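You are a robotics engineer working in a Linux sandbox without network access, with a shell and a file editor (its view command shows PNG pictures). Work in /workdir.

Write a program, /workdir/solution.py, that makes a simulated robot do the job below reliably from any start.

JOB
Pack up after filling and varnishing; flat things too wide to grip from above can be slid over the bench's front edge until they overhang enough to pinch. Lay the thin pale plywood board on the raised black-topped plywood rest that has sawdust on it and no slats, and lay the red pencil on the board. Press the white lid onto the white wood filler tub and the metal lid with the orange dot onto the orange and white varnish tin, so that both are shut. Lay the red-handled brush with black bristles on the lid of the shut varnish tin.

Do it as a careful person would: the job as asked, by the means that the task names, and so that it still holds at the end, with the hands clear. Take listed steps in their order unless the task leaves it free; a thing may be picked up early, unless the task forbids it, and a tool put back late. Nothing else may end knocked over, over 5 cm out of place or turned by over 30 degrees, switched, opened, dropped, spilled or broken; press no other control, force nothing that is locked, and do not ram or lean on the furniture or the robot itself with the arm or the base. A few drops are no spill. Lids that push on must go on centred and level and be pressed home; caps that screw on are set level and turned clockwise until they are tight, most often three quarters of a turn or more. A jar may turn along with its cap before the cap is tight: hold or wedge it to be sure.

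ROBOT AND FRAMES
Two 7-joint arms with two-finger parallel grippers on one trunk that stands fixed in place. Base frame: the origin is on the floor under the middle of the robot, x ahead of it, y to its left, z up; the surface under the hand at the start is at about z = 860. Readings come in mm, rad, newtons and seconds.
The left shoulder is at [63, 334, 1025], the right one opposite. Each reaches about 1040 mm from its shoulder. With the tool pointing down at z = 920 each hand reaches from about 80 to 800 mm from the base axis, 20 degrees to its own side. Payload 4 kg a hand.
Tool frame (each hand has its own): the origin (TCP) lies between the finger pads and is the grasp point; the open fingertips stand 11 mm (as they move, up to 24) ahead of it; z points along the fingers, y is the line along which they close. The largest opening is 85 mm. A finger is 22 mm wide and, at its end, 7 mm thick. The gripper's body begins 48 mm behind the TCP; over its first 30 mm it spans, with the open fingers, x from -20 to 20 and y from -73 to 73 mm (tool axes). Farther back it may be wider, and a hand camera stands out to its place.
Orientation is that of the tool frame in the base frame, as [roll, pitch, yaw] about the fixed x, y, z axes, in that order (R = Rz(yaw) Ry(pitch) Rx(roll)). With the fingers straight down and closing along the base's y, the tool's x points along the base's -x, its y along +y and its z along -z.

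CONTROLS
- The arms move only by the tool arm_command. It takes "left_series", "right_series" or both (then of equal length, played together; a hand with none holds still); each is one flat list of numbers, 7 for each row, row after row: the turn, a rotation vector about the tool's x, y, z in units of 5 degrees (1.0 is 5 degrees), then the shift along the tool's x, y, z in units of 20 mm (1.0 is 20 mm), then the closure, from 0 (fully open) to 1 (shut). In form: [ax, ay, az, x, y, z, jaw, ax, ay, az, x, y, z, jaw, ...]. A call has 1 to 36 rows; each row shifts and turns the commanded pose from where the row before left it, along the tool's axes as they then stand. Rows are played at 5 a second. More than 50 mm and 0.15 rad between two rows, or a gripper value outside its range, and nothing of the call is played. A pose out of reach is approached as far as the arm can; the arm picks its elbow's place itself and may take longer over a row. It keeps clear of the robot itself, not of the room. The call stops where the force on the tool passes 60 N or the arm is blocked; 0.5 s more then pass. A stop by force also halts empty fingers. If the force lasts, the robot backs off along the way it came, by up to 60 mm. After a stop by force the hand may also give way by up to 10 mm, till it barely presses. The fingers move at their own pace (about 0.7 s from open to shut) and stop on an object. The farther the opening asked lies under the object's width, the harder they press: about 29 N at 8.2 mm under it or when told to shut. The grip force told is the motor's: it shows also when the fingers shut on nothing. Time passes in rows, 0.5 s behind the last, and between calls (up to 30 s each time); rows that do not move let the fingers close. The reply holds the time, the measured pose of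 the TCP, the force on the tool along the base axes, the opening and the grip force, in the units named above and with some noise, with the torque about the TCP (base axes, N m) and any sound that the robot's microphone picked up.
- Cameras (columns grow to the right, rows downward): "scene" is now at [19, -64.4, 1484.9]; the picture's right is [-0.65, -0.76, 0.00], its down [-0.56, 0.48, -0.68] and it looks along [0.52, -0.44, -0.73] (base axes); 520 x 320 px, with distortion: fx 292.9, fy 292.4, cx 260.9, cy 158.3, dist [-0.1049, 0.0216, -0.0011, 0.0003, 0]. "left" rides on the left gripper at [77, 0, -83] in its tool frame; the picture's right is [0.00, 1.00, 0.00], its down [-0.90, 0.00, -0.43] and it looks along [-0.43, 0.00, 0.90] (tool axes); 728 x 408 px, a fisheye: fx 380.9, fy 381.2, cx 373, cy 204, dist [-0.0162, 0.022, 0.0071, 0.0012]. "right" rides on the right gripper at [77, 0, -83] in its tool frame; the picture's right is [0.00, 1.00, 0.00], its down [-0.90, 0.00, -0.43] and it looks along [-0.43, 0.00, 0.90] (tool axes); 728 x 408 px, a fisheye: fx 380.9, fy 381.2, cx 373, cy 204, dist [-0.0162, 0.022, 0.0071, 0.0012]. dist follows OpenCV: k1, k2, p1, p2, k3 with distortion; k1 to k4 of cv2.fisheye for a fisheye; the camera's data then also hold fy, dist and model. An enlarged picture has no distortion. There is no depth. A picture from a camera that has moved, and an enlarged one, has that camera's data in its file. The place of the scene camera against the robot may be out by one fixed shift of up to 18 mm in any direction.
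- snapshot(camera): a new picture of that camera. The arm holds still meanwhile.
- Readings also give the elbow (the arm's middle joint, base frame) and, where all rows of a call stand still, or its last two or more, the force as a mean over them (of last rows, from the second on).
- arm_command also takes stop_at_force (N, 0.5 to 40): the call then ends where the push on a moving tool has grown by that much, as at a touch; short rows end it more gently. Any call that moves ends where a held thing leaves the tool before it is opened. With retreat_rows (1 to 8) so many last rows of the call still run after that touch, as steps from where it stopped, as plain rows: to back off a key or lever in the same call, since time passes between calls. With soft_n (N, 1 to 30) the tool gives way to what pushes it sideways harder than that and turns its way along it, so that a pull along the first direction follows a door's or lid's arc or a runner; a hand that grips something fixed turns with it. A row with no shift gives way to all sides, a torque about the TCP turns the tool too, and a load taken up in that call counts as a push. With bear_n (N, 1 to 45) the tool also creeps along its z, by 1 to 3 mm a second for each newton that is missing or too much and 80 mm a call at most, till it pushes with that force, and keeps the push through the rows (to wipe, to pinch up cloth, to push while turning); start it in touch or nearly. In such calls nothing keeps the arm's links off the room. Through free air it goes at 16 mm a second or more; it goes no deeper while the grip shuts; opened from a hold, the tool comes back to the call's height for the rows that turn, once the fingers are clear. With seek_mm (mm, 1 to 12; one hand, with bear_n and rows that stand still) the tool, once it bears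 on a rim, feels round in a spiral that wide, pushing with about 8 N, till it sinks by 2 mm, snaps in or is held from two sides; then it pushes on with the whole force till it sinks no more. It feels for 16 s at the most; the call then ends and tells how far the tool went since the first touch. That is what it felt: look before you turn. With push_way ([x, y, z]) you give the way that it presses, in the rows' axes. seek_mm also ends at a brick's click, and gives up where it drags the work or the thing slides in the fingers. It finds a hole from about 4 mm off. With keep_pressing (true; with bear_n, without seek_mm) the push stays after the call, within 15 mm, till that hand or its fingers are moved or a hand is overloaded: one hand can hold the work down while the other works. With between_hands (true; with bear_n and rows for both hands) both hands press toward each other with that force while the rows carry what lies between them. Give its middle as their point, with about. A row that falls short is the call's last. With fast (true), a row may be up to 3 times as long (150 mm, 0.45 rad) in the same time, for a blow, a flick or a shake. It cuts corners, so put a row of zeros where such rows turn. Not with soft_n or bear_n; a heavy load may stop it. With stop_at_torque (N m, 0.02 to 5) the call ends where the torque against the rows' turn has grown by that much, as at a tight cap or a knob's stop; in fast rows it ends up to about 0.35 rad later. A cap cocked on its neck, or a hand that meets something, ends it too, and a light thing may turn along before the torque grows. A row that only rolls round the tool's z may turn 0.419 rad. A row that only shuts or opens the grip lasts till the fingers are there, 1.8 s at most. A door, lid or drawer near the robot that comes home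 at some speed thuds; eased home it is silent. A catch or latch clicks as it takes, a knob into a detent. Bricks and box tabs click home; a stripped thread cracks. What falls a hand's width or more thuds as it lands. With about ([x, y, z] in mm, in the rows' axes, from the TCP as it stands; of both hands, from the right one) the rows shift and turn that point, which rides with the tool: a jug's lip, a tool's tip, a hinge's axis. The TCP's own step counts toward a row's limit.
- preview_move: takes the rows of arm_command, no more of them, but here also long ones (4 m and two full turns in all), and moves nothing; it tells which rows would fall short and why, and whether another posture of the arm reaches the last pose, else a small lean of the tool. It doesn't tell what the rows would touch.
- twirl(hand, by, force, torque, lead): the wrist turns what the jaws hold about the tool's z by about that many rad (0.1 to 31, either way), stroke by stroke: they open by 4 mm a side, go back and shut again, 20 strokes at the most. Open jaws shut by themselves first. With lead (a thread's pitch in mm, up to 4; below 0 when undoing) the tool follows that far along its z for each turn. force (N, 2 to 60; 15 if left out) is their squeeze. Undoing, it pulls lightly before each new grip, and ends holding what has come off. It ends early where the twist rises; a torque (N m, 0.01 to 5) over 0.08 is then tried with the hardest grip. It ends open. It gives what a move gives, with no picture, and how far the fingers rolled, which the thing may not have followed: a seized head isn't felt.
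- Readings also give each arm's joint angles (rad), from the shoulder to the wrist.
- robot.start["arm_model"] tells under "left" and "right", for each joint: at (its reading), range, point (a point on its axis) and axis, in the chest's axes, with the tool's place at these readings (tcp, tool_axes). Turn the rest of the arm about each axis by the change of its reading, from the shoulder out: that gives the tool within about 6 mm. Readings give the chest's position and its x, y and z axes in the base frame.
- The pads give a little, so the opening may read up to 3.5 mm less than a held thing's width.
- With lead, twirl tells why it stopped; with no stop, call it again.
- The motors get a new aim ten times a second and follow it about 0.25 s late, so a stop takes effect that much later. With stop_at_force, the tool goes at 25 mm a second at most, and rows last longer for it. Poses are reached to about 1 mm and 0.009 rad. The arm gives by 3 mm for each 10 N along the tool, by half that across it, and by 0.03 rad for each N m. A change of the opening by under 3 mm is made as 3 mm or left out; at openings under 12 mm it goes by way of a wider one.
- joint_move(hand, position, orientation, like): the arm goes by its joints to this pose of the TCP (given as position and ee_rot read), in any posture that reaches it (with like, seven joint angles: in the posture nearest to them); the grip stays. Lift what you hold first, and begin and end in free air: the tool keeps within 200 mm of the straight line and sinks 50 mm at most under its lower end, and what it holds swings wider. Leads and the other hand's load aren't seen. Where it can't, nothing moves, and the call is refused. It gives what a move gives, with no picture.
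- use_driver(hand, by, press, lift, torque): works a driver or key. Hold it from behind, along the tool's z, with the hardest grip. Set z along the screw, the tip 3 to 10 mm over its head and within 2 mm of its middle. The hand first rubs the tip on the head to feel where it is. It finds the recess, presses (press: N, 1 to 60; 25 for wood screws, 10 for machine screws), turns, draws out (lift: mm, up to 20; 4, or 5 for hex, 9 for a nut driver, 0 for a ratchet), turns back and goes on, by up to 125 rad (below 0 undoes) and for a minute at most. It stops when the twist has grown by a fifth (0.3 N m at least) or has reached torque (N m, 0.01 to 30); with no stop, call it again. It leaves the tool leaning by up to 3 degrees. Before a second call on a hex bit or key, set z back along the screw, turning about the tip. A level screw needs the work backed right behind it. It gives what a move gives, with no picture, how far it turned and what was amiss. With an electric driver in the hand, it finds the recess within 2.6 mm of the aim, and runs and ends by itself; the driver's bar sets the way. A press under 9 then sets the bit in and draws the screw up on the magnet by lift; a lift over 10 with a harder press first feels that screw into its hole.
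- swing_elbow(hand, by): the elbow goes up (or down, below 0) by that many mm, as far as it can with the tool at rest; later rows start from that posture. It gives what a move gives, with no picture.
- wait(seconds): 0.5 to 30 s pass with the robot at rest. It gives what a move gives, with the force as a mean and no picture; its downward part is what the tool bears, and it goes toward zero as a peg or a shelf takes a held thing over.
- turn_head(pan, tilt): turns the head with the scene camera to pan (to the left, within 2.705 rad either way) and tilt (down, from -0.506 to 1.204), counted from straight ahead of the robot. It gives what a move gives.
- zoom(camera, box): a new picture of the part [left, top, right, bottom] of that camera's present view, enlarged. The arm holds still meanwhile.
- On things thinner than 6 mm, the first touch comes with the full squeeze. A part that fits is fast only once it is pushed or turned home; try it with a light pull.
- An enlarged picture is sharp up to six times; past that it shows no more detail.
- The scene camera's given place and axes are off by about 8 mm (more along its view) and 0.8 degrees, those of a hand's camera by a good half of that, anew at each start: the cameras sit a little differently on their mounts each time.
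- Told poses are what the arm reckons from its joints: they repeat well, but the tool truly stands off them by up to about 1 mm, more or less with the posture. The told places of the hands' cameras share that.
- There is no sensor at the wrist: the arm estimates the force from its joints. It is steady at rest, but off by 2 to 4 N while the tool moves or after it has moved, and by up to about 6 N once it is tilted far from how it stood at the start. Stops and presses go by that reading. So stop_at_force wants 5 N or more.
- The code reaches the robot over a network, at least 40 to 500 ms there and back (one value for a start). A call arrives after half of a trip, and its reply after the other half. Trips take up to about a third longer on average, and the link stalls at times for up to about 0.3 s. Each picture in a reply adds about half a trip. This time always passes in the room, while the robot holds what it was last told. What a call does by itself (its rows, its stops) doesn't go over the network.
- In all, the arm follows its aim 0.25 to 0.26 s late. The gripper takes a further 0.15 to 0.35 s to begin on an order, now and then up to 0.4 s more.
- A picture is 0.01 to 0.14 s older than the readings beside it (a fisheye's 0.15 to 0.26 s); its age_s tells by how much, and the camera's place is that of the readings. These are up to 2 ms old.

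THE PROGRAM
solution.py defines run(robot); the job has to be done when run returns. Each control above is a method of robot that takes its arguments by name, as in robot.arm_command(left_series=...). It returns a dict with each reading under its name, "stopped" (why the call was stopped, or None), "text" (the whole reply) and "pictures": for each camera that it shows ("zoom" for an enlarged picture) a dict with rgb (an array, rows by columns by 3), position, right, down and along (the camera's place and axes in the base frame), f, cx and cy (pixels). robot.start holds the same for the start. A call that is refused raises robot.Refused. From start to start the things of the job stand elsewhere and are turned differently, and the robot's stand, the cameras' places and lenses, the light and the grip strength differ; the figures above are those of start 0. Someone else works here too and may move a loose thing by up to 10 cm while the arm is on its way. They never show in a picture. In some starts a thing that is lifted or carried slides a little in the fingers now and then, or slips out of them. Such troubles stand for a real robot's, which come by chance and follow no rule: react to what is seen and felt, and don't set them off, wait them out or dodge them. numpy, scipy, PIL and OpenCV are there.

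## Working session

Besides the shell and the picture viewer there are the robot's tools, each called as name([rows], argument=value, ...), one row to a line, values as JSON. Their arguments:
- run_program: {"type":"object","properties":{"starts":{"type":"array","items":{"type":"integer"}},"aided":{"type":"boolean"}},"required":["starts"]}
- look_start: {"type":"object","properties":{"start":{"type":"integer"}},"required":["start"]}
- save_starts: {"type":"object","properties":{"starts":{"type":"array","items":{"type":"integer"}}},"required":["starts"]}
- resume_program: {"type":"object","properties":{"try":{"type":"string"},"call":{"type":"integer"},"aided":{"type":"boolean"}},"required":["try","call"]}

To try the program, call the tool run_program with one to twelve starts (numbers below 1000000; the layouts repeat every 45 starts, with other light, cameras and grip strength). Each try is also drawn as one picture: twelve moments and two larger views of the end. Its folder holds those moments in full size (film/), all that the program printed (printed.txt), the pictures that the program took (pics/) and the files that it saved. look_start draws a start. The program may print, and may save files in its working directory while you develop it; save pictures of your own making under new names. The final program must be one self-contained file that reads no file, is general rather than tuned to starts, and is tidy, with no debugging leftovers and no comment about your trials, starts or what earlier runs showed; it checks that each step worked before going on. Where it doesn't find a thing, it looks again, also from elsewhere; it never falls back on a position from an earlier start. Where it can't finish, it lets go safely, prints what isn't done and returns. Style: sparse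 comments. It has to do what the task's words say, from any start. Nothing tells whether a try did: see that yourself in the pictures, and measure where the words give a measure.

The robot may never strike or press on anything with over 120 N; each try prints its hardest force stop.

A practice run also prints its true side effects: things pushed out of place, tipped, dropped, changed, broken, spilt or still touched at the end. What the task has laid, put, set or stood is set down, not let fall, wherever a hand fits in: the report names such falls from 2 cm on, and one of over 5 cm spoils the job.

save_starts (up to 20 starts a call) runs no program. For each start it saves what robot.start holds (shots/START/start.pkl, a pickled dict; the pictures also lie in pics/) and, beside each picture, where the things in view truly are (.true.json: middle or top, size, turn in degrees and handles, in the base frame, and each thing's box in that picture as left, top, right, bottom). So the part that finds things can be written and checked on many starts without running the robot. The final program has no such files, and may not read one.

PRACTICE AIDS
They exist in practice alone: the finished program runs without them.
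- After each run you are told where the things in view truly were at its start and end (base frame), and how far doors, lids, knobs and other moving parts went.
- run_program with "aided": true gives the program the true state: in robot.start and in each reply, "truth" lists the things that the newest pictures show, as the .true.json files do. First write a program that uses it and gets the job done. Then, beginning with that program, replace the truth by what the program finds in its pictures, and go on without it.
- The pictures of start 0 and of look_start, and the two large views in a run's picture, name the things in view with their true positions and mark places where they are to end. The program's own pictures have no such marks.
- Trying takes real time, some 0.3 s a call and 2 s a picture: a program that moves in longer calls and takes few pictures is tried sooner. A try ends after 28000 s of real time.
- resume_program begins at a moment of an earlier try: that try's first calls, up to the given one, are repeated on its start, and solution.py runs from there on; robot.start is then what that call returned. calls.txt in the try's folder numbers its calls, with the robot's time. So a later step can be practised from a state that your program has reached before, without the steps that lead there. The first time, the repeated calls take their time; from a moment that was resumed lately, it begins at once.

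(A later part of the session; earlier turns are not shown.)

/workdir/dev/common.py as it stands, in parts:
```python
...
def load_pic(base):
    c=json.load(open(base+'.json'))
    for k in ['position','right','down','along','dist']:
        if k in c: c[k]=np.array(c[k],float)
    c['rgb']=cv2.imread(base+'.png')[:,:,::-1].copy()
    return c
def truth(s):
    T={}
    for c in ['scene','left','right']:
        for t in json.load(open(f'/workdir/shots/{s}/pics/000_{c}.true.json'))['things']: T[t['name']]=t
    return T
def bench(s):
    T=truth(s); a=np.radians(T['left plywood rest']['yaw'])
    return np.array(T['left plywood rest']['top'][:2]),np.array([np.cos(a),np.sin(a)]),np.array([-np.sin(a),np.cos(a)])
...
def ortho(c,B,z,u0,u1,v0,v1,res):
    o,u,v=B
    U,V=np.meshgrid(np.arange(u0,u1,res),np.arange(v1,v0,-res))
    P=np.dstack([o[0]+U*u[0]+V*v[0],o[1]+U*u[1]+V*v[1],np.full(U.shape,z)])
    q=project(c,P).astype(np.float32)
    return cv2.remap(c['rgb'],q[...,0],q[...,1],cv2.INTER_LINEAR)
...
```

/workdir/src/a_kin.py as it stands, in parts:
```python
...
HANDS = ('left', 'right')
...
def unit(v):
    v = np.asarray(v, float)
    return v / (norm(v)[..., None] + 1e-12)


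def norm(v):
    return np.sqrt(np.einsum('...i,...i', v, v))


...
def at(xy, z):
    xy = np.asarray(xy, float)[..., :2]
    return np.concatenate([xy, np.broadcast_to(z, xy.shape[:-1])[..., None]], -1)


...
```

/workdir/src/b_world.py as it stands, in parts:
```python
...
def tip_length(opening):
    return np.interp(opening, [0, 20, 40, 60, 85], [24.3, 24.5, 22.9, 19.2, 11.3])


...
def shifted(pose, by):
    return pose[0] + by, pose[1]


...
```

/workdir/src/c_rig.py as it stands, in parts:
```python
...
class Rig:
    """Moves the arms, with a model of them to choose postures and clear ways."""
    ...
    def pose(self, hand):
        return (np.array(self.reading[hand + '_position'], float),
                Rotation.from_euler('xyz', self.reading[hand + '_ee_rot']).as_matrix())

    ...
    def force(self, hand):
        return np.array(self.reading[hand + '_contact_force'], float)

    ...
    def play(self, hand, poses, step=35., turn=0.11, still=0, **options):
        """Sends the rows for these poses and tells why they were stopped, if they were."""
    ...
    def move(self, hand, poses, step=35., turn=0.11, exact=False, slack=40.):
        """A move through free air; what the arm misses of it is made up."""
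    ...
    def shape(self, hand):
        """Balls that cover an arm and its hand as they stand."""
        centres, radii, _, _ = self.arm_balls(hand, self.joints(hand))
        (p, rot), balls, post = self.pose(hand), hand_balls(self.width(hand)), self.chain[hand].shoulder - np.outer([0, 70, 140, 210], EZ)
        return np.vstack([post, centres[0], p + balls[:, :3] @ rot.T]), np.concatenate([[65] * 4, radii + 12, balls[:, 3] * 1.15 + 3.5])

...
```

View /workdir/runs/031_start246/film.png

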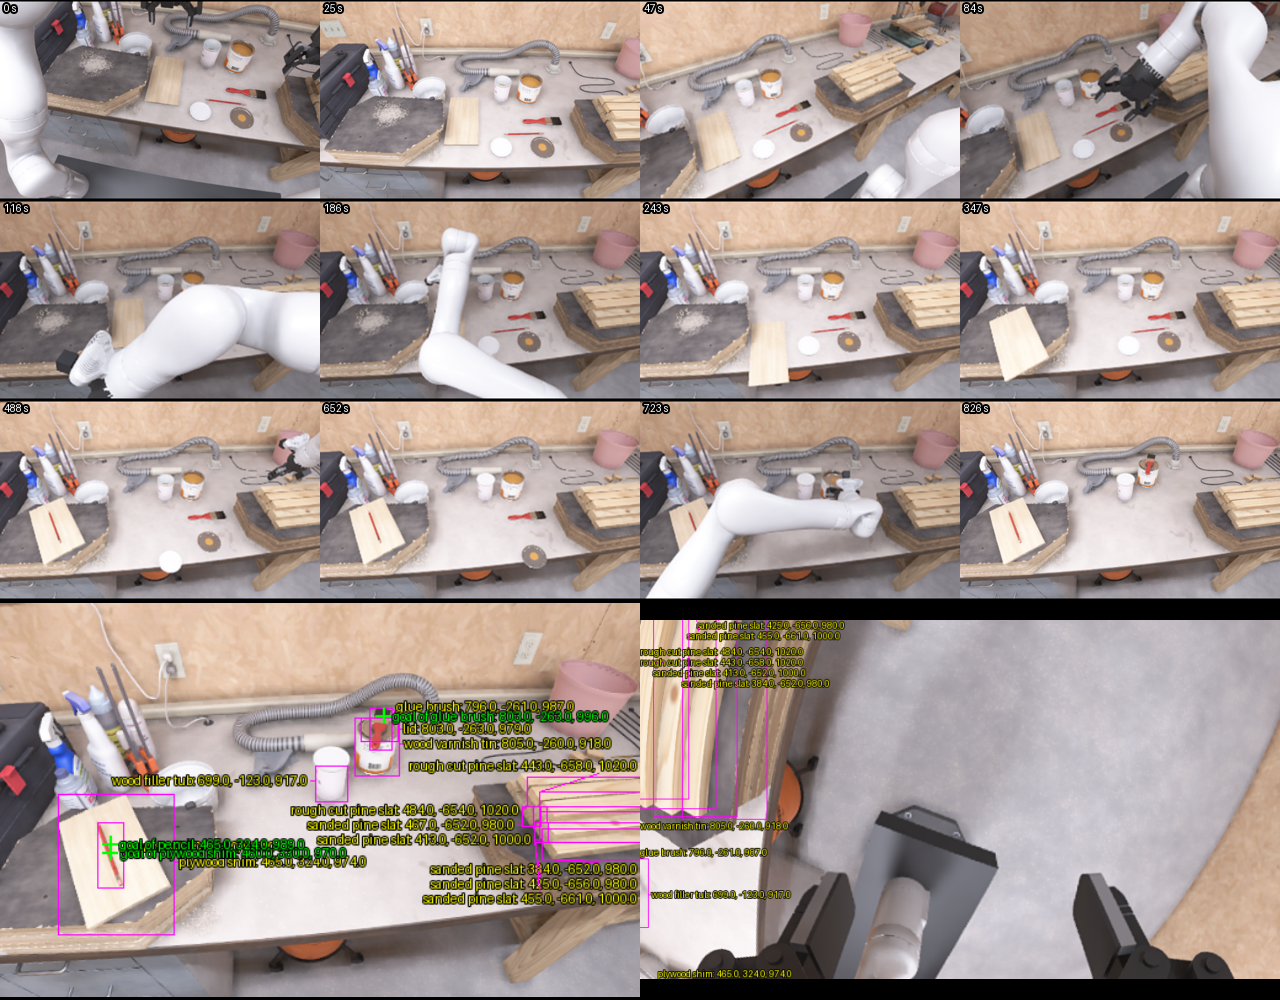

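View /workdir/runs/031_start247/film.png

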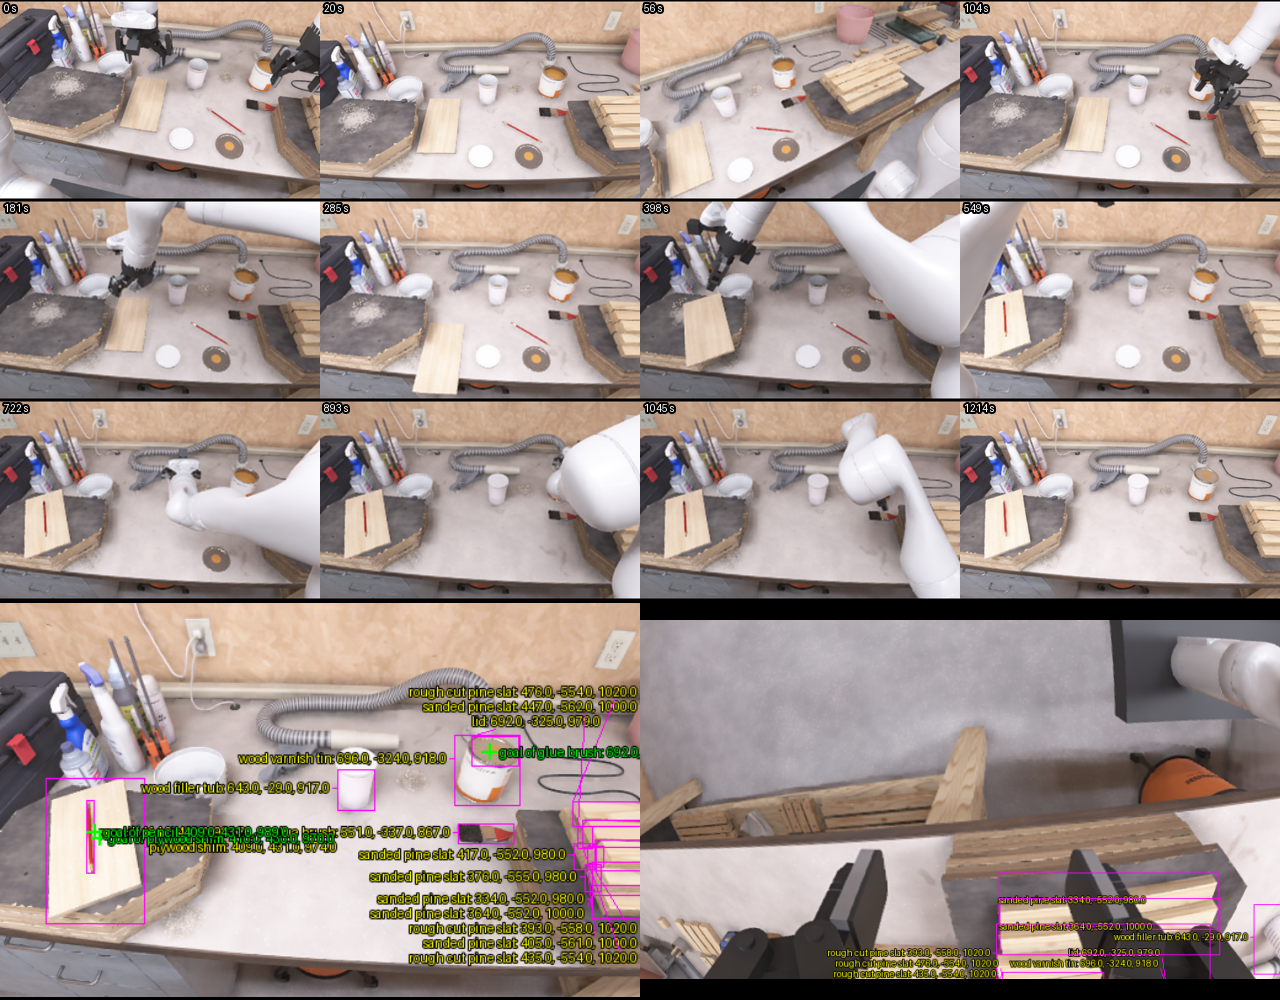

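```bash
cd /workdir; sed -n 1,122p src/c_rig.py; cat dev/z_log.py
```

```text
class Option:
    """One way to make a move: a cost, a hand, the poses that it passes and its first opening.

    An option that is not complete yet has a function, more, that gives its continuations.
    """

    def __init__(self, cost, hand, poses, opening, more=None, **details):
        self.cost, self.hand, self.poses, self.opening, self.more = cost, hand, poses, opening, more
        self.rated, self.strain = 0, 0.
        self.__dict__.update(details)

    def extended(self, cost, poses, more=None, **details):
        longer = copy.copy(self)
        longer.__dict__.update(details, cost=self.cost + cost, poses=self.poses + poses, more=more)
        return longer


def tightness(gap, least, easy):
    """A cost that is 0 from easy up, 1 at least and endless below it."""
    return np.where(gap < least, np.inf, np.clip((easy - gap) / (easy - least), 0, 1) ** 2)


class Rig:
    """Moves the arms, with a model of them to choose postures and clear ways."""

    MAST, HEAD, PLATE_Z, CEILING = np.array([-50., 0.]), np.array([-20., 0., 1520.]), 740., 1850.

    def __init__(self, robot):
        self.robot, self.reading = robot, robot.start
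        self.chain = {hand: Chain(robot.start, hand) for hand in HANDS}
        self.aim = {hand: self.pose(hand) for hand in HANDS}
        self.opening = dict.fromkeys(HANDS, 85.)
        self.parking = {hand: self.joints(hand) for hand in HANDS}
        self.random = np.random.default_rng(0)
        self.heard = ''
        octagon = heading(np.arange(8) * np.pi / 4)
        self.body = [Block(chain.shoulder[:2] + 66 * octagon, chain.shoulder[2] + 220) for chain in self.chain.values()]
        self.body.append(Block(self.MAST + 45 * octagon, self.CEILING))

    def pose(self, hand):
        return (np.array(self.reading[hand + '_position'], float),
                Rotation.from_euler('xyz', self.reading[hand + '_ee_rot']).as_matrix())

    def joints(self, hand):
        return np.array(self.reading[hand + '_joint angles'], float)

    def width(self, hand):
        return self.reading[hand + '_gripper_width']

    def force(self, hand):
        return np.array(self.reading[hand + '_contact_force'], float)

    def note(self, reply):
        self.reading = reply
        self.heard += str(reply.get('heard', ''))

    def rows(self, hand, poses, step, turn):
        path = dense([self.aim[hand]] + poses, step, turn)
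        closure = 1 - self.opening[hand] / 85
        return [[*np.degrees(Rotation.from_matrix(a[1].T @ b[1]).as_rotvec()) / 5, *(b[0] - a[0]) @ a[1] / 20, closure]
                for a, b in zip(path, path[1:])]

    def play(self, hand, poses, step=35., turn=0.11, still=0, **options):
        """Sends the rows for these poses and tells why they were stopped, if they were."""
        rows = self.rows(hand, poses, step, turn) + [[0.] * 6 + [1 - self.opening[hand] / 85]] * still
        for first in range(0, len(rows), 36):
            series = [float(x) for row in rows[first:first + 36] for x in row]
            self.note(self.robot.arm_command(**{hand + '_series': series}, **options))
            stopped = self.reading['stopped'] or ('out of reach' if 'out of reach' in self.reading['text'] else None)
            if stopped:
                self.aim[hand] = self.pose(hand)
                return stopped
        if 'bear_n' in options:
            self.aim[hand] = shifted(self.pose(hand), -np.interp(options['bear_n'], [10, 30], [3, 38]) * EZ)
        elif poses:
            self.aim[hand] = poses[-1]
        return None

    def move(self, hand, poses, step=35., turn=0.11, exact=False, slack=40.):
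        """A move through free air; what the arm misses of it is made up."""
        stopped = self.play(hand, poses, step, turn)
        if stopped and 'left the tool' in stopped:
            if self.opening[hand] == 0:
                raise Slipped('it slipped out of the fingers')
            stopped = self.play(hand, poses[-1:], step, turn)
        if stopped:
            raise Trouble(stopped)
        (p, rot), (aim, aim_rot) = self.pose(hand), self.aim[hand]
        miss, swing = p - aim, Rotation.from_matrix(aim_rot.T @ rot).as_rotvec()
        self.aim[hand] = (aim + miss * (1 if norm(miss) > 1.6 else 0.4),
                          aim_rot @ spin(unit(swing), norm(swing) * (1 if norm(swing) > 0.015 else 0.4)))
        if norm(miss) > (12 if norm(self.force(hand)) > 10 else slack):
            raise Trouble('the hand did not arrive')
        if norm(miss) > (1.6 if exact else 12):
            self.move(hand, poses[-1:], slack=12.)

    def touch(self, hand, by, force=5.):
        """Creeps until the tool meets something and tells whether it did."""
        stopped = self.play(hand, [shifted(self.aim[hand], by)], max(1., norm(by) / 35), stop_at_force=force)
        if stopped and 'left the tool' in stopped and self.opening[hand] == 0:
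            raise Slipped('it slipped out of the fingers')
        return bool(stopped) and 'force' in stopped

    def grip(self, hand, opening):
        if opening != self.opening[hand]:
            self.opening[hand] = opening
            self.play(hand, [], still=3)
        return self.width(hand)

    def reaches(self, hand, poses):
        series = [float(x) for row in self.rows(hand, poses, 400., 0.3)[:36] for x in row]
        return not series or 'every row is in reach' in self.robot.preview_move(**{hand + '_series': series})['text']

    def arm_balls(self, hand, q):
        points, _, tcp, tool = self.chain[hand].forward(q)
        spans = ((points[:, 1], points[:, 3], np.linspace(0.25, 1, 6), 52), (points[:, 3], points[:, 5], np.linspace(0.2, 1, 5), 47),
                 (points[:, 5], tcp, np.array([0.2, 0.4]), 41))
        centres = np.concatenate([a[:, None] + (b - a)[:, None] * t[:, None] for a, b, t, _ in spans], 1)
        return centres, np.concatenate([np.full(len(t), r) for _, _, t, r in spans]), tcp, tool



# ---- development logging ----
import pickle as _pk, time as _tm, os as _os
np.set_printoptions(precision=1, suppress=True, linewidth=200)
_log = open('out.txt', 'w', buffering=1)
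_N = {'plywood shim':'board','wood filler tub':'tub','wood varnish tin':'tin','glue brush':'brush','lid':'metal lid','pencil':'pencil','filler tub lid':'white lid'}
def LOG(*a): print(*a, file=_log)
def _fmt(x):
    if isinstance(x, Thing): return f'<{x.kind} {x.xy[0]:.1f} {x.xy[1]:.1f} {np.degrees(x.yaw):.0f} z{x.base:.0f}>'
    if isinstance(x, (list, tuple)) and len(x) < 4: return '['+' '.join(map(_fmt, x))+']'
    if isinstance(x, Option): return f'({x.hand} cost {x.cost:.2f} z{x.poses[0][1][:,2]} q{getattr(x, "posture", None)})'
    if isinstance(x, (float, np.floating)): return f'{x:.1f}'
    if isinstance(x, (str, bool, np.bool_, int, type(None))) or (isinstance(x, np.ndarray) and x.size < 8): return str(x)
    return '.'
class _Spy:
    def __init__(s, robot):
        s.r = robot; s.start = robot.start; s.Refused = robot.Refused; s.n = s.snaps = 0; s.last = {}; s.reading = robot.start; s.T = {_N[t['name']]: t for t in robot.start.get('truth') or [] if t['name'] in _N}
        _os.makedirs('data', exist_ok=True)
    def __getattr__(s, name):
        def call(**kw):
            try: r = getattr(s.r, name)(**kw)
            except s.Refused as e:
                LOG('    REFUSED', name, kw.get('hand'), np.array(kw.get('like', 0)), 'from', np.array(s.reading.get(str(kw.get('hand'))+'_joint angles', 0)), str(e)[:200]); raise
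            s.n += 1; s.snaps += 'snap' in str(r.get('heard'))
            if _tm.time() - _T0 > 3600: raise SystemExit('ABORT slow')
            if 'clock' in r: s.reading = r
            if name == 'preview_move':
                if 'every row' not in r['text']: LOG('   ', s.n, 'PREVIEW', r['text'][:200])
            elif name == 'arm_command' or (name == 'joint_move' and (r['stopped'] or np.abs(np.subtract(kw['like'], r[kw['hand']+'_joint angles'])).max() > 0.3)):
                h = kw.get('hand') or ('left' if 'left_series' in kw else 'right')
                LOG('   ', s.n, f"{r['clock']:.0f}s", name[0], h[0], np.array(r[h+'_position']), 'F', np.array(r[h+'_contact_force']), 'w', r[h+'_gripper_width'], ' '.join(f'{k[:4]}={v}' for k, v in kw.items() if k in ('bear_n', 'stop_at_force')), (r['stopped'] or '').split(':')[-1][:32], 'HEARD '+str(r['heard']) if 'heard' in r else '', 'OUT OF REACH' if 'out of reach' in r['text'] else '', f"LIKE {np.array(kw['like'])} {np.array(r[h+'_joint angles'])}" if 'like' in kw else '')
            elif 'heard' in r: LOG('   ', s.n, name, 'HEARD', r['heard'])
            for c, p in r.get('pictures', {}).items():
                cv2.imwrite(f'data/{s.n:03d}_{c}.png', p['rgb'][:, :, ::-1])
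                _pk.dump(({k: v for k, v in p.items() if k != 'rgb'}, r.get('truth') or [], {k: v for k, v in s.reading.items() if k.startswith(('left', 'right'))}, list(_stack)), open(f'data/{s.n:03d}_{c}.pkl', 'wb'))
                s.pic = s.n
            for t in r.get('truth') or []:
                if t['name'] in _N:
                    s.T[_N[t['name']]] = t; v = (*t['centre'], t.get('yaw'), t.get('tilt'))
                    if s.last.get(t['name']) != v:
                        s.last[t['name']] = v; LOG('        TRUE', _N[t['name']], *[int(a) if a is not None else a for a in v])
                    if _N[t['name']] in ('tin', 'tub') and t.get('tilt', 0) > (50 if s.snaps > 1 else 6): raise SystemExit('ABORT pot tipped')
            return r
        return call
_stack = []; _T0 = _tm.time()
def _trace(cls, name):
    f = getattr(cls, name, None)
    if f is None: return
    def g(self, *a, **k):
        LOG('>'*(len(_stack)+1), name, *map(_fmt, a)); _stack.append(name+' '+' '.join(map(_fmt, a))); t = _tm.process_time()
        try:
            r = f(self, *a, **k)
        except Trouble as e:
            LOG('!'*len(_stack), name, type(e).__name__, str(e)[:90]); raise
        finally:
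            _stack.pop()
        if r is not None: LOG('<'*(len(_stack)+1), name, _fmt(r), f'cpu{_tm.process_time()-t:.1f}')
        return r
    setattr(cls, name, g)
for _n in 'survey calibrate_hand calibrate_head find find_under has_moved take_aim drag relocate let_go refresh pick_and_lay slide_to_edge pinch_and_set centre_lid press_lid lay_board lay_pencil shut lay_brush begin'.split(): _trace(Job, _n)
_locate, _masked = Lookout.locate, Lookout.masked
def _masked2(self, data, camera, scale=1.):
    p = _masked(self, data, camera, scale); p.meta = (self.robot.pic, camera, self.errors[camera], scale); return p
def _locate2(self, picture, guess, *limits):
    r = _locate(self, picture, guess, *limits)
    if picture is not None:
        t = self.robot.T.get(guess.kind); e = np.subtract(r[2].middle, t['centre']) if t else None
        if limits[0] == 0: self._near = r; return r
        if limits[0] < 200 or r[0] > LIKELY: LOG('    SEE', picture.meta[0], picture.meta[1], f'r{limits[0]:.0f}', _fmt(r[2]), f'score {r[0]:.2f} share {r[1]:.2f} off {apart(r[2], guess, picture):.1f} err', e, *([f'near {self._near[0]:.2f} {self._near[1]:.2f}'] if getattr(self, '_near', 0) and abs(self._near[0]-r[0]) > .05 else []))
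        self._near = 0
        d = lambda x: (x.kind, x.xy, x.yaw, x.base)
        _pk.dump((picture.meta, d(guess), limits[:2], r[:2], d(r[2]), t, [d(x) for x in self.things.values()], list(_stack)), _sights); _sights.flush()
    return r
_sights = open('sights.pkl', 'wb'); Lookout.locate, Lookout.masked = _locate2, _masked2
_survey = Job.survey
def _survey2(self):
    _survey(self); LOG('SURVEY', np.degrees(self.edge.yaw), self.edge.offset, self.rest.xy, self.span, {k: (e[:3], np.degrees(e[3:])) for k, e in self.errors.items()})
Job.survey = _survey2
_run = run
def run(robot):
    t = _tm.time()
    try: _run(_Spy(robot))
    except Exception as e:
        import traceback; LOG('CRASH', traceback.format_exc()); raise SystemExit('CRASH '+repr(e)[:150])
    finally: LOG('REAL', round(_tm.time()-t), 'CPU', round(_tm.process_time()))
```

```bash
cd /workdir; cat > dev/zs.py <<'E'
# zs.py out run n n n ... [run n n ...]
import sys,cv2,numpy as np,glob
T=[]
for a in sys.argv[2:]:
    if '_' in a: run=a.replace('_','_start'); continue
    im=cv2.imread(glob.glob(f'/workdir/runs/{run}/pics/{int(a):03d}_*.png')[0]); k=300/max(im.shape[:2]); im=cv2.resize(im,None,fx=k,fy=k,interpolation=cv2.INTER_AREA)
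    t=np.zeros((300,300,3),np.uint8); t[:im.shape[0],:im.shape[1]]=im; cv2.putText(t,a,(3,16),0,.6,(0,0,255),2); T.append(t)
n=min(5,len(T)); T+=[0*T[0]]*(-len(T)%n); cv2.imwrite(sys.argv[1],np.vstack([np.hstack(T[i:i+n]) for i in range(0,len(T),n)]))
E
python dev/zs.py /tmp/m.png 031_246 385 386 387 398 401 409 410 420 421 424; python dev/zs.py /tmp/n.png 031_247 453 459 463 475 480 484 496 501 648 652
```

```text
Traceback (most recent call last):
  File "/workdir/dev/zs.py", line 6, in <module>
    im=cv2.imread(glob.glob(f'/workdir/runs/{run}/pics/{int(a):03d}_*.png')[0]); k=300/max(im.shape[:2]); im=cv2.resize(im,None,fx=k,fy=k,interpolation=cv2.INTER_AREA)
                  ~~~~~~~~~~~~~~~~~~~~~~~~~~~~~~~~~~~~~~~~~~~~~~~~~~~~~~~~~^^^
IndexError: list index out of range
Traceback (most recent call last):
  File "/workdir/dev/zs.py", line 6, in <module>
    im=cv2.imread(glob.glob(f'/workdir/runs/{run}/pics/{int(a):03d}_*.png')[0]); k=300/max(im.shape[:2]); im=cv2.resize(im,None,fx=k,fy=k,interpolation=cv2.INTER_AREA)
                  ~~~~~~~~~~~~~~~~~~~~~~~~~~~~~~~~~~~~~~~~~~~~~~~~~~~~~~~~~^^^
IndexError: list index out of range
```

View /tmp/m.png

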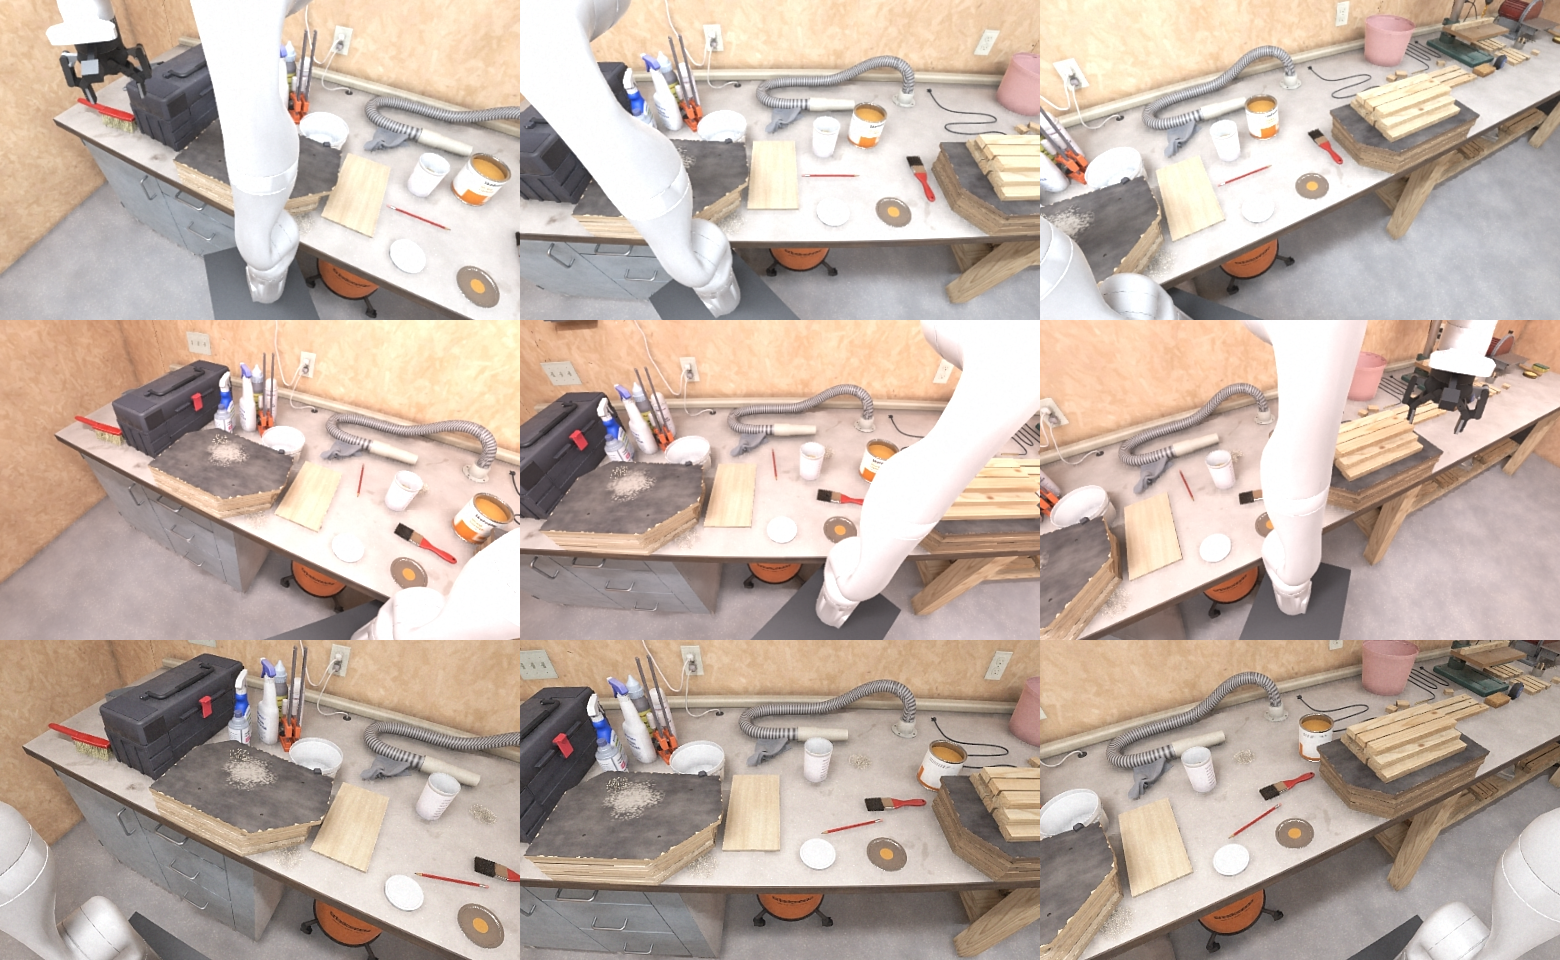

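View /tmp/n.png

```text
The path /tmp/n.png does not exist. Please provide a valid path.
```

```bash
cd /workdir; python - <<'E'
s=open('dev/zs.py').read()
s=s.replace("run=a.replace('_','_start'); continue","run=a.replace('_','_start'); C=[l.split()[0] for l in open(f'/workdir/runs/{run}/calls.txt') if 'zoom' in l]; Z=sorted(glob.glob(f'/workdir/runs/{run}/pics/*_zoom.png')); print(len(C),len(Z)); continue").replace("glob.glob(f'/workdir/runs/{run}/pics/{int(a):03d}_*.png')[0]","Z[C.index(a)]")
open('dev/zs.py','w').write(s)
E
rm /tmp/m.png; python dev/zs.py /tmp/m.png 031_246 385 386 387 398 401 409 410 420 421 424; python dev/zs.py /tmp/n.png 031_247 453 459 463 475 480 484 496 501 648 652; ls /tmp/m.png /tmp/n.png
```

```text
101 101
173 173
/tmp/m.png
/tmp/n.png
```

View /tmp/m.png

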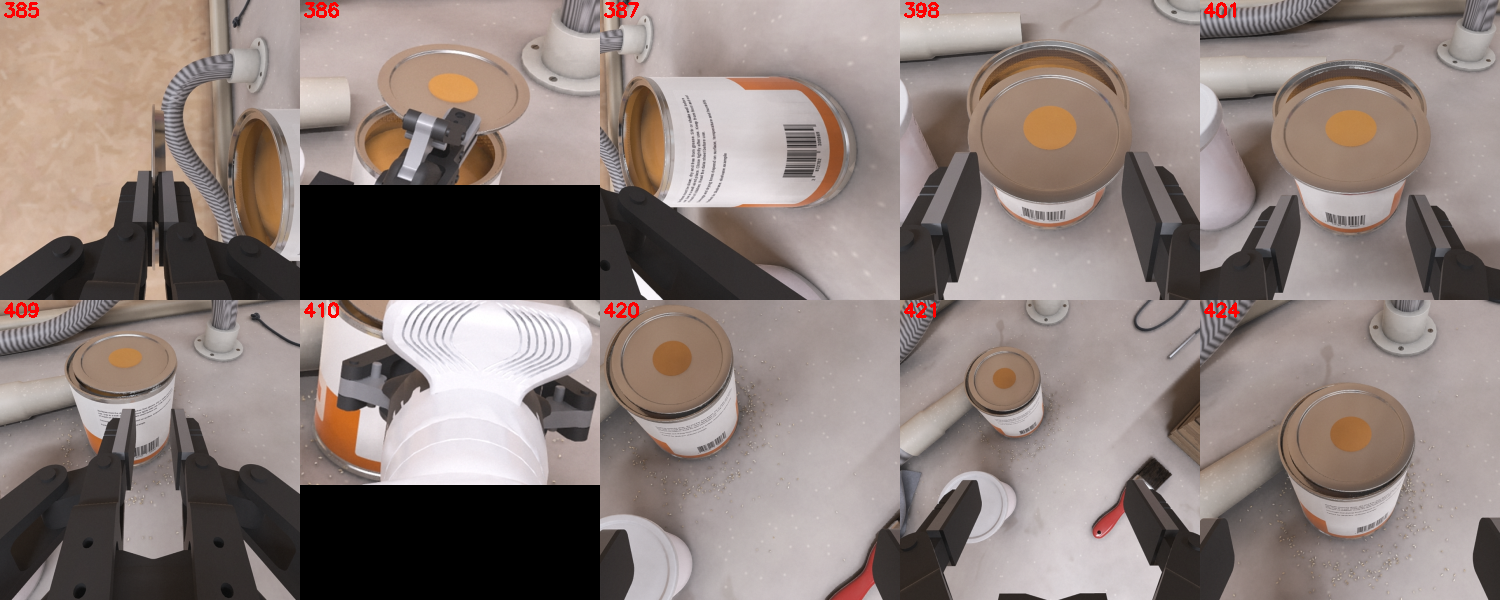

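View /tmp/n.png

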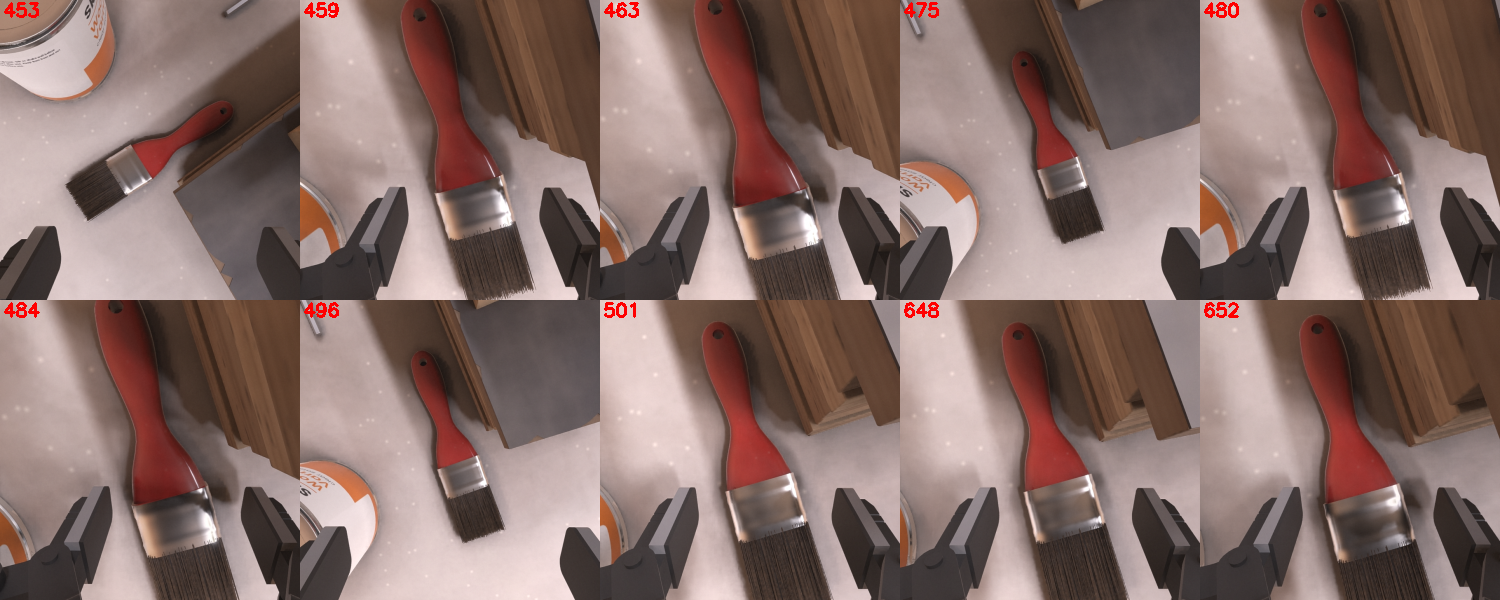

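```bash
cd /workdir/dev; cat > gr.py <<'E'
from cast import *
import re
tiles=[]
for run in ('031_start247','031_start246','031_start252','031_start249'):
    B=common.bench(int(run.split('start')[1])%45)
    for f in sorted(glob.glob(f'/workdir/runs/{run}/pics/*_right.png'))[1:3]:
        im=common.ortho(common.load_pic(f[:-4]),B,860,420,720,120,420,1.)[:,:,::-1].copy(); cv2.putText(im,run,(3,16),0,.6,(0,0,255),2); tiles.append(im)
cv2.imwrite('/tmp/m.png',np.vstack([np.hstack(tiles[::2]),np.hstack(tiles[1::2])]))
rows=[]
for n in range(45):
    o,u,v=common.bench(n); t=common.truth(n).get('wood varnish tin')
    if not t: continue
    d=np.array(t['centre'][:2])-o; res=[]
    for f in sorted(glob.glob('/workdir/runs/0*_start*/out.txt')):
        m=re.search(r'(\d+)_start(\d+)',f)
        if int(m[2])%45==n and int(m[1])>=15:
            s=open(f).read(); X=np.array([l.split()[2:4] for l in s.splitlines() if 'TRUE tin' in l],float)
            if len(X) and 'shut tin' in s: res.append(f"{m[1]}:{norm(X[-1]-X[0]):.0f}{'A'*('ABORT' in s or 'REAL' not in s)}")
    rows.append((round(float(np.hypot(d@u-565,d@v-275))),n,round(d@u),round(d@v),' '.join(res)))
for r in sorted(rows)[:20]: print(*r)
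print([r for r in sorted(rows)[20:] if any(int(x.split(':')[1].strip('A'))>8 for x in r[4].split())])
E
python gr.py
```

```text
14 37 578 280 018:330 021:77 023:103 027:0
18 27 547 278 023:31 029:0
26 5 577 252 021:35 023:0
40 21 588 242 023:0
70 3 627 308 021:93 023:35 027:39
81 26 645 288 023:0
85 1 620 210 029:0
85 38 575 191 029:0
87 34 652 276 023:0
94 24 646 228 027:0
100 32 658 238 
108 29 665 233 028:0
110 18 665 320 023:0
115 12 664 216 028:0
136 23 697 309 023:0
138 16 625 151 018:1 028:0
140 30 704 294 027:0
141 31 704 250 028:0
142 33 703 243 029:0
144 36 691 206 023:0
[]
```

View /tmp/m.png

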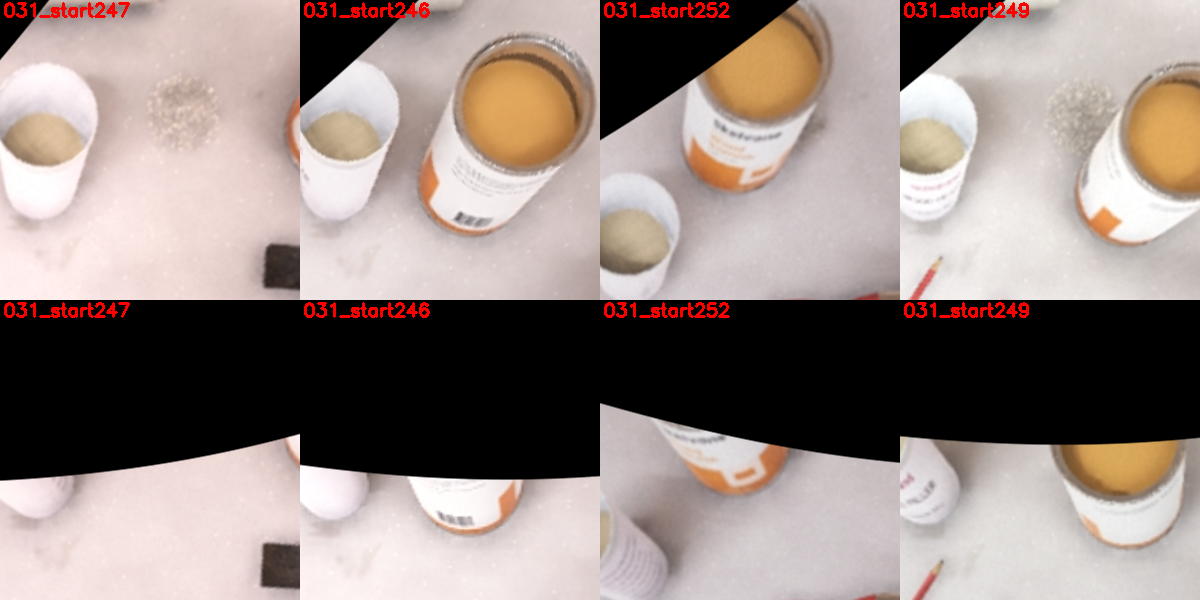

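```bash
cd /workdir; sed -n 270,300p src/f_job.py; grep -n "shut tin" -A200 runs/027_start138/out.txt | grep -v "SEE\|begin" | grep -A32 "centre_lid" | cut -c1-150 | head -44
cat > dev/x_push.py <<'E'


def run(robot):
    np.set_printoptions(precision=1, suppress=True)
    rig = Rig(robot); hand = min(HANDS, key=lambda h: norm(rig.pose(h)[0] - [700, -258, 980]))
    def state(tag):
        r = rig.reading; T = {t['name']: t for t in robot.zoom(camera=hand, box=[200, 0, 540, 340])['truth']}
        print(tag, rig.pose(hand)[0], rig.force(hand), r.get('heard'), r.get('stopped'), [(T[k]['centre'], T[k].get('tilt')) for k in ('wood varnish tin', 'lid') if k in T])
    rig.opening[hand] = 52.5; p, rot = rig.pose(hand); ahead = at(unit(rot[:2, 2]), 0.); print(hand, ahead, rot[:, 2])
    state('start')
    nest = np.sqrt(52.5 ** 2 - 26.25 ** 2); home = np.array([702., -258., 980.5]) - rot @ [0, 0, tip_length(52.5)]
    length = (home - p) @ ahead + 0.44 - nest; print('length', length, 'dz', (home - p)[2])
    rig.play(hand, [shifted((p, rot), length * ahead)], 2.5, stop_at_force=10.); state('pushed')
    rig.move(hand, [shifted((p, rot), (length - 14) * ahead)], 3.); state('off')
E
cat src/a_kin.py src/b_world.py src/c_rig.py dev/x_push.py > solution.py
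```

```text
            for cost, tip in tips:
                yield cost + 0.35 * turn ** 2, (at(tip, thing.middle[2]) - tip_length(0) * rot[:, 2], rot)

    def settings(self, thing, take, support, gap=5.):
        """Places on the support from which the lower finger stays clear of it, with their costs."""
        finger = np.array([[x, 0, tip_length(0) - z] for x in np.linspace(-11, 11, 7) for z in (0, 15, 30)])
        nearer, backs = self.edge.right * np.sign(self.edge.u(thing.xy) - self.edge.u(support.xy)), np.arange(0, 130, 0.5)
        for turn, short in itertools.product(np.radians(np.arange(-90, 91, 15)), (0, 55, 110) if thing.long else [0]):
            goal = thing.moved(support.xy + short * nearer, thing.yaw + turn, support.top)
            p, rot = carried(take, thing, goal)
            points = (p + finger @ rot.T)[:, :2]
            out = unit(points[9] - goal.xy)
            clear = support.flat_distance(points + backs[:, None, None] * out).min(1) > gap + PINCH[thing.kind][2]
            goal = goal.moved(goal.xy + backs[clear.argmax()] * out)
            if thing.long and (support.flat_distance(goal.xy) > -50 or self.in_the_way([goal, goal.moved(support.xy)])):
                continue
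            if clear.any() and support.flat_distance(goal.xy) < -5:
                yield 0.1 * abs(turn) + norm(goal.xy - support.xy) / 400, goal

    def lifts(self, hand, thing, take, solids):
        """A few clear ways, with their costs, to raise a pinched thing above the rests and pots."""
        if thing.long:
            moves = itertools.product((30, -30, 60, -60, 100, -100), (0, 40, 80, -60, -100), (0, 0.35, -0.35, 0.6, -0.6), [25])
        else:
            moves = itertools.product((0, 70, -70), (60, 130), (0, 0.4, -0.4), (90, 40))
        found, load = 0, load_balls(thing, take)
        for cost, (u, v, turn, z) in sorted((np.hypot(m[0], m[1]) / 600 + 0.2 * abs(m[2]) - m[3] / 5000, m) for m in moves):
            place = thing.moved(thing.xy + u * self.edge.right + v * self.edge.inward, thing.yaw + turn)
            poses = [shifted(take, 22 * EZ)] + [carried(take, thing, place.moved(base=b)) for b in (thing.base + z, REST_Z + 65)]
            if not all(self.rig.in_range(hand, pose, 20.) for pose in poses[1:]) or sweep_gap(poses[1:], load, solids) < 8:
                continue
565->> centre_lid <metal lid 739.0 -247.7 15 z977> <tin 766.9 -250.1 0 z860> False
567-    434 731s a r [ 659.5 -241.1 1045.5] F [ 4.  -1.1 -0.2] w 52.7     
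569->>> has_moved <metal lid 739.0 -247.7 15 z977> 10.0
571-<<< has_moved False cpu0.1
572-    436 732s a r [ 659.8 -240.4 1019.7] F [ 3.2 -3.3  0.6] w 52.7     
573-    437 734s a r [ 659.6 -241.   989.6] F [ 4.2 -1.4  1.3] w 52.7 stop=7.0    
574->>> has_moved <metal lid 739.0 -247.7 15 z977> 10.0
576-<<< has_moved False cpu0.1
577-    439 738s a r [ 703.8 -244.9  988.9] F [ 1.5 -2.   1.2] w 52.7 stop=10.0    
578-        TRUE metal lid 765 -249 979 -75 0
579-    440 740s a r [ 689.5 -242.8  989. ] F [ 1.9 -1.   0.4] w 52.7     
580-        TRUE metal lid 766 -249 979 -75 0
581-    441 741s a r [ 689.2 -242.1 1044.7] F [ 4.6 -0.4  0.4] w 52.7     
582->> press_lid <metal lid 766.9 -250.1 15 z977> <tin 766.9 -250.1 0 z860>
584-    445 748s a r [ 748.2 -243.5 1055. ] F [ 3.3 -1.7 -1.1] w 20.1     
586-    446 749s a r [ 748.  -244.6 1014.9] F [ 2.7 -0.2  0.2] w 20.1     
587->>> has_moved <metal lid 766.9 -250.1 15 z977> 8.0
589-<<< has_moved False cpu0.1
590-    448 754s a r [ 747.9 -244.7  999.1] F [ 2.9 -1.8  0.2] w 20.1 stop=5.0  the force on the tool changed b   
591-    449 762s a r [ 749.6 -243.1  998.5] F [ 3.2 -1.2 17. ] w 19.5 stop=30.0  HEARD snap  
592-        TRUE metal lid 768 -247 979 -75 0
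593-    450 764s a r [ 749.4 -243.1  998.1] F [ 1.  -1.2 28.2] w 20.1 bear=28.0    
594-    451 767s a r [ 749.3 -244.9 1067.3] F [ 2.  -0.3 -1.3] w 20.1     
595-        TRUE tin 754 -211 930 -160 15
596-REAL 1545 CPU 78
```

resume_program(try="031_start246", call=401, aided=true)

```text
start 246: the program ran to its end; ended at 718 s after 5 calls; force stops 0; side effects: shelf small paint tin was pushed out of place; picture: runs/032_start246/film.png
truly, at the start (base frame, mm): plywood shim middle [554.0, 62.0, 864.0], turned -90.0 degrees; left plywood rest top [460.0, 330.0, 970.0], turned -90.0 degrees; wood filler tub middle [698.0, -123.0, 917.0], turned 172.0 degrees; wood varnish tin middle [702.0, -258.0, 918.0], turned 141.0 degrees; glue brush middle [540.0, -300.0, 867.0], turned -90.0 degrees; lid middle [410.0, -270.0, 862.0], turned -90.0 degrees; pencil middle [474.0, -207.0, 864.0], turned 91.0 degrees; spare clamp pad middle [575.0, 187.0, 974.0], turned -65.0 degrees; rough cut pine slat middle [443.0, -658.0, 1020.0], turned -90.0 degrees; sanded pine slat middle [413.0, -652.0, 1000.0], turned -90.0 degrees; rough cut pine slat middle [484.0, -654.0, 1020.0], turned -90.0 degrees; sanded pine slat middle [455.0, -661.0, 1000.0], turned -90.0 degrees; rough cut pine slat middle [526.0, -654.0, 1020.0], turned -90.0 degrees; sanded pine slat middle [384.0, -652.0, 980.0], turned -90.0 degrees; sanded pine slat middle [467.0, -652.0, 980.0], turned -90.0 degrees; sanded pine slat middle [425.0, -656.0, 980.0], turned -90.0 degrees
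truly, at the end (base frame, mm): plywood shim middle [464.0, 323.0, 974.0], turned -59.0 degrees; left plywood rest top [460.0, 330.0, 970.0], turned -90.0 degrees; wood filler tub middle [699.0, -123.0, 917.0], turned 173.0 degrees; wood varnish tin middle [771.0, -274.0, 924.0], turned 161.0 degrees; glue brush middle [540.0, -300.0, 867.0], turned -90.0 degrees; lid middle [773.0, -276.0, 984.0], turned -56.0 degrees; pencil middle [462.0, 321.0, 983.0], turned 31.0 degrees; filler tub lid middle [699.0, -123.0, 972.0], turned -87.0 degrees; vacuum nozzle middle [881.0, -155.0, 887.0], turned -90.0 degrees; grey shop rag middle [798.0, 34.0, 874.0], its own corners [[724.0, 95.0, 880.0], [777.0, 35.0, 861.0], [835.0, -52.0, 861.0], [874.0, 68.0, 872.0]], 40% lying open; sanded pine slat middle [384.0, -652.0, 980.0], turned -90.0 degrees; steel lacing needle middle [679.0, -618.0, 863.0], turned 90.0 degrees; sanded pine slat middle [413.0, -652.0, 1000.0], turned -90.0 degrees; vacuum hose middle [990.0, -146.0, 917.0]; rough cut pine slat middle [443.0, -658.0, 1020.0], turned -90.0 degrees; sanded pine slat middle [550.0, -655.0, 980.0], turned -90.0 degrees
truly, parts that move: white spray bottle trigger turns from 0 (shut) to 22 (open) degrees: -0 at the start, -0 to -0 on the way, -0 at the end; toolbox latch turns from 0 (shut) to 100 (open) degrees: 0 at the start, 0 to 0 on the way, 0 at the end; blue spray bottle trigger turns from 0 (shut) to 22 (open) degrees: -0 at the start, -0 to -0 on the way, -0 at the end; toolbox handle turns from 0 (shut) to 90 (open) degrees: -0 at the start, -0 to -0 on the way, -0 at the end; bar clamp screw handle turns from -180 (shut) to 1440 (open) degrees: 0 at the start, 0 to 0 on the way, 0 at the end; toolbox lid turns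 from 0 (shut) to 105 (open) degrees: -0 at the start, -0 to -0 on the way, -0 at the end; bar clamp jaw slides from -10 (shut) to 230 (open) mm: -0.6 at the start, -0.6 to -0.6 on the way, -0.6 at the end; bar clamp jaw slides from -16 (shut) to 227 (open) mm: -0.6 at the start, -0.6 to -0.6 on the way, -0.6 at the end
left [ 1.  -0.1  0. ] [ 0.9 -0.1 -0.5]
start [ 595.9 -252.   989.6] [-3.  -0.4  0.4] None None [([702.0, -258.0, 918.0], 0), ([672.0, -256.0, 979.0], 0)]
length 42.89024064786241 dz 0.3665533380484476
pushed [ 638.5 -256.7  990.2] [-0.3  0.   0.6] snap None [([729.0, -263.0, 929.0], 10), ([717.0, -264.0, 988.0], 10)]
off [ 624.3 -254.5  991. ] [-0.2  0.   1.5] None None [([767.0, -275.0, 921.0], 2), ([763.0, -278.0, 981.0], 2)]
```

```bash
cd /workdir; python - <<'E'
s=open('dev/x_push.py').read()
i=s.index("    rig.play(hand, [shifted((p, rot), length * ahead)]")
open('dev/x_head.py','w').write(s[:i].replace("for k in ('wood varnish tin', 'lid') if k in T])","for k in ('wood varnish tin', 'lid') if k in T], round(time.time() - t0))\n        return 'wood varnish tin' in T and norm(np.subtract(T['wood varnish tin']['centre'], [702, -258, 918])) > 6").replace("    np.set_print","    import time; t0 = time.time()\n    np.set_print"))
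E
cat > /tmp/t.py <<'E'
    for back in (29, 24, 18, 12, 8, 6, 4, 2, 0):
        rig.play(hand, [shifted((p, rot), (length - back) * ahead)], 1., stop_at_force=10.)
        if state(back): return
    rig.move(hand, [shifted((p, rot), (length - 14) * ahead)], 3.); state('off')
E
cat src/a_kin.py src/b_world.py src/c_rig.py dev/x_head.py /tmp/t.py > solution.py
```

```text
(no output)
```

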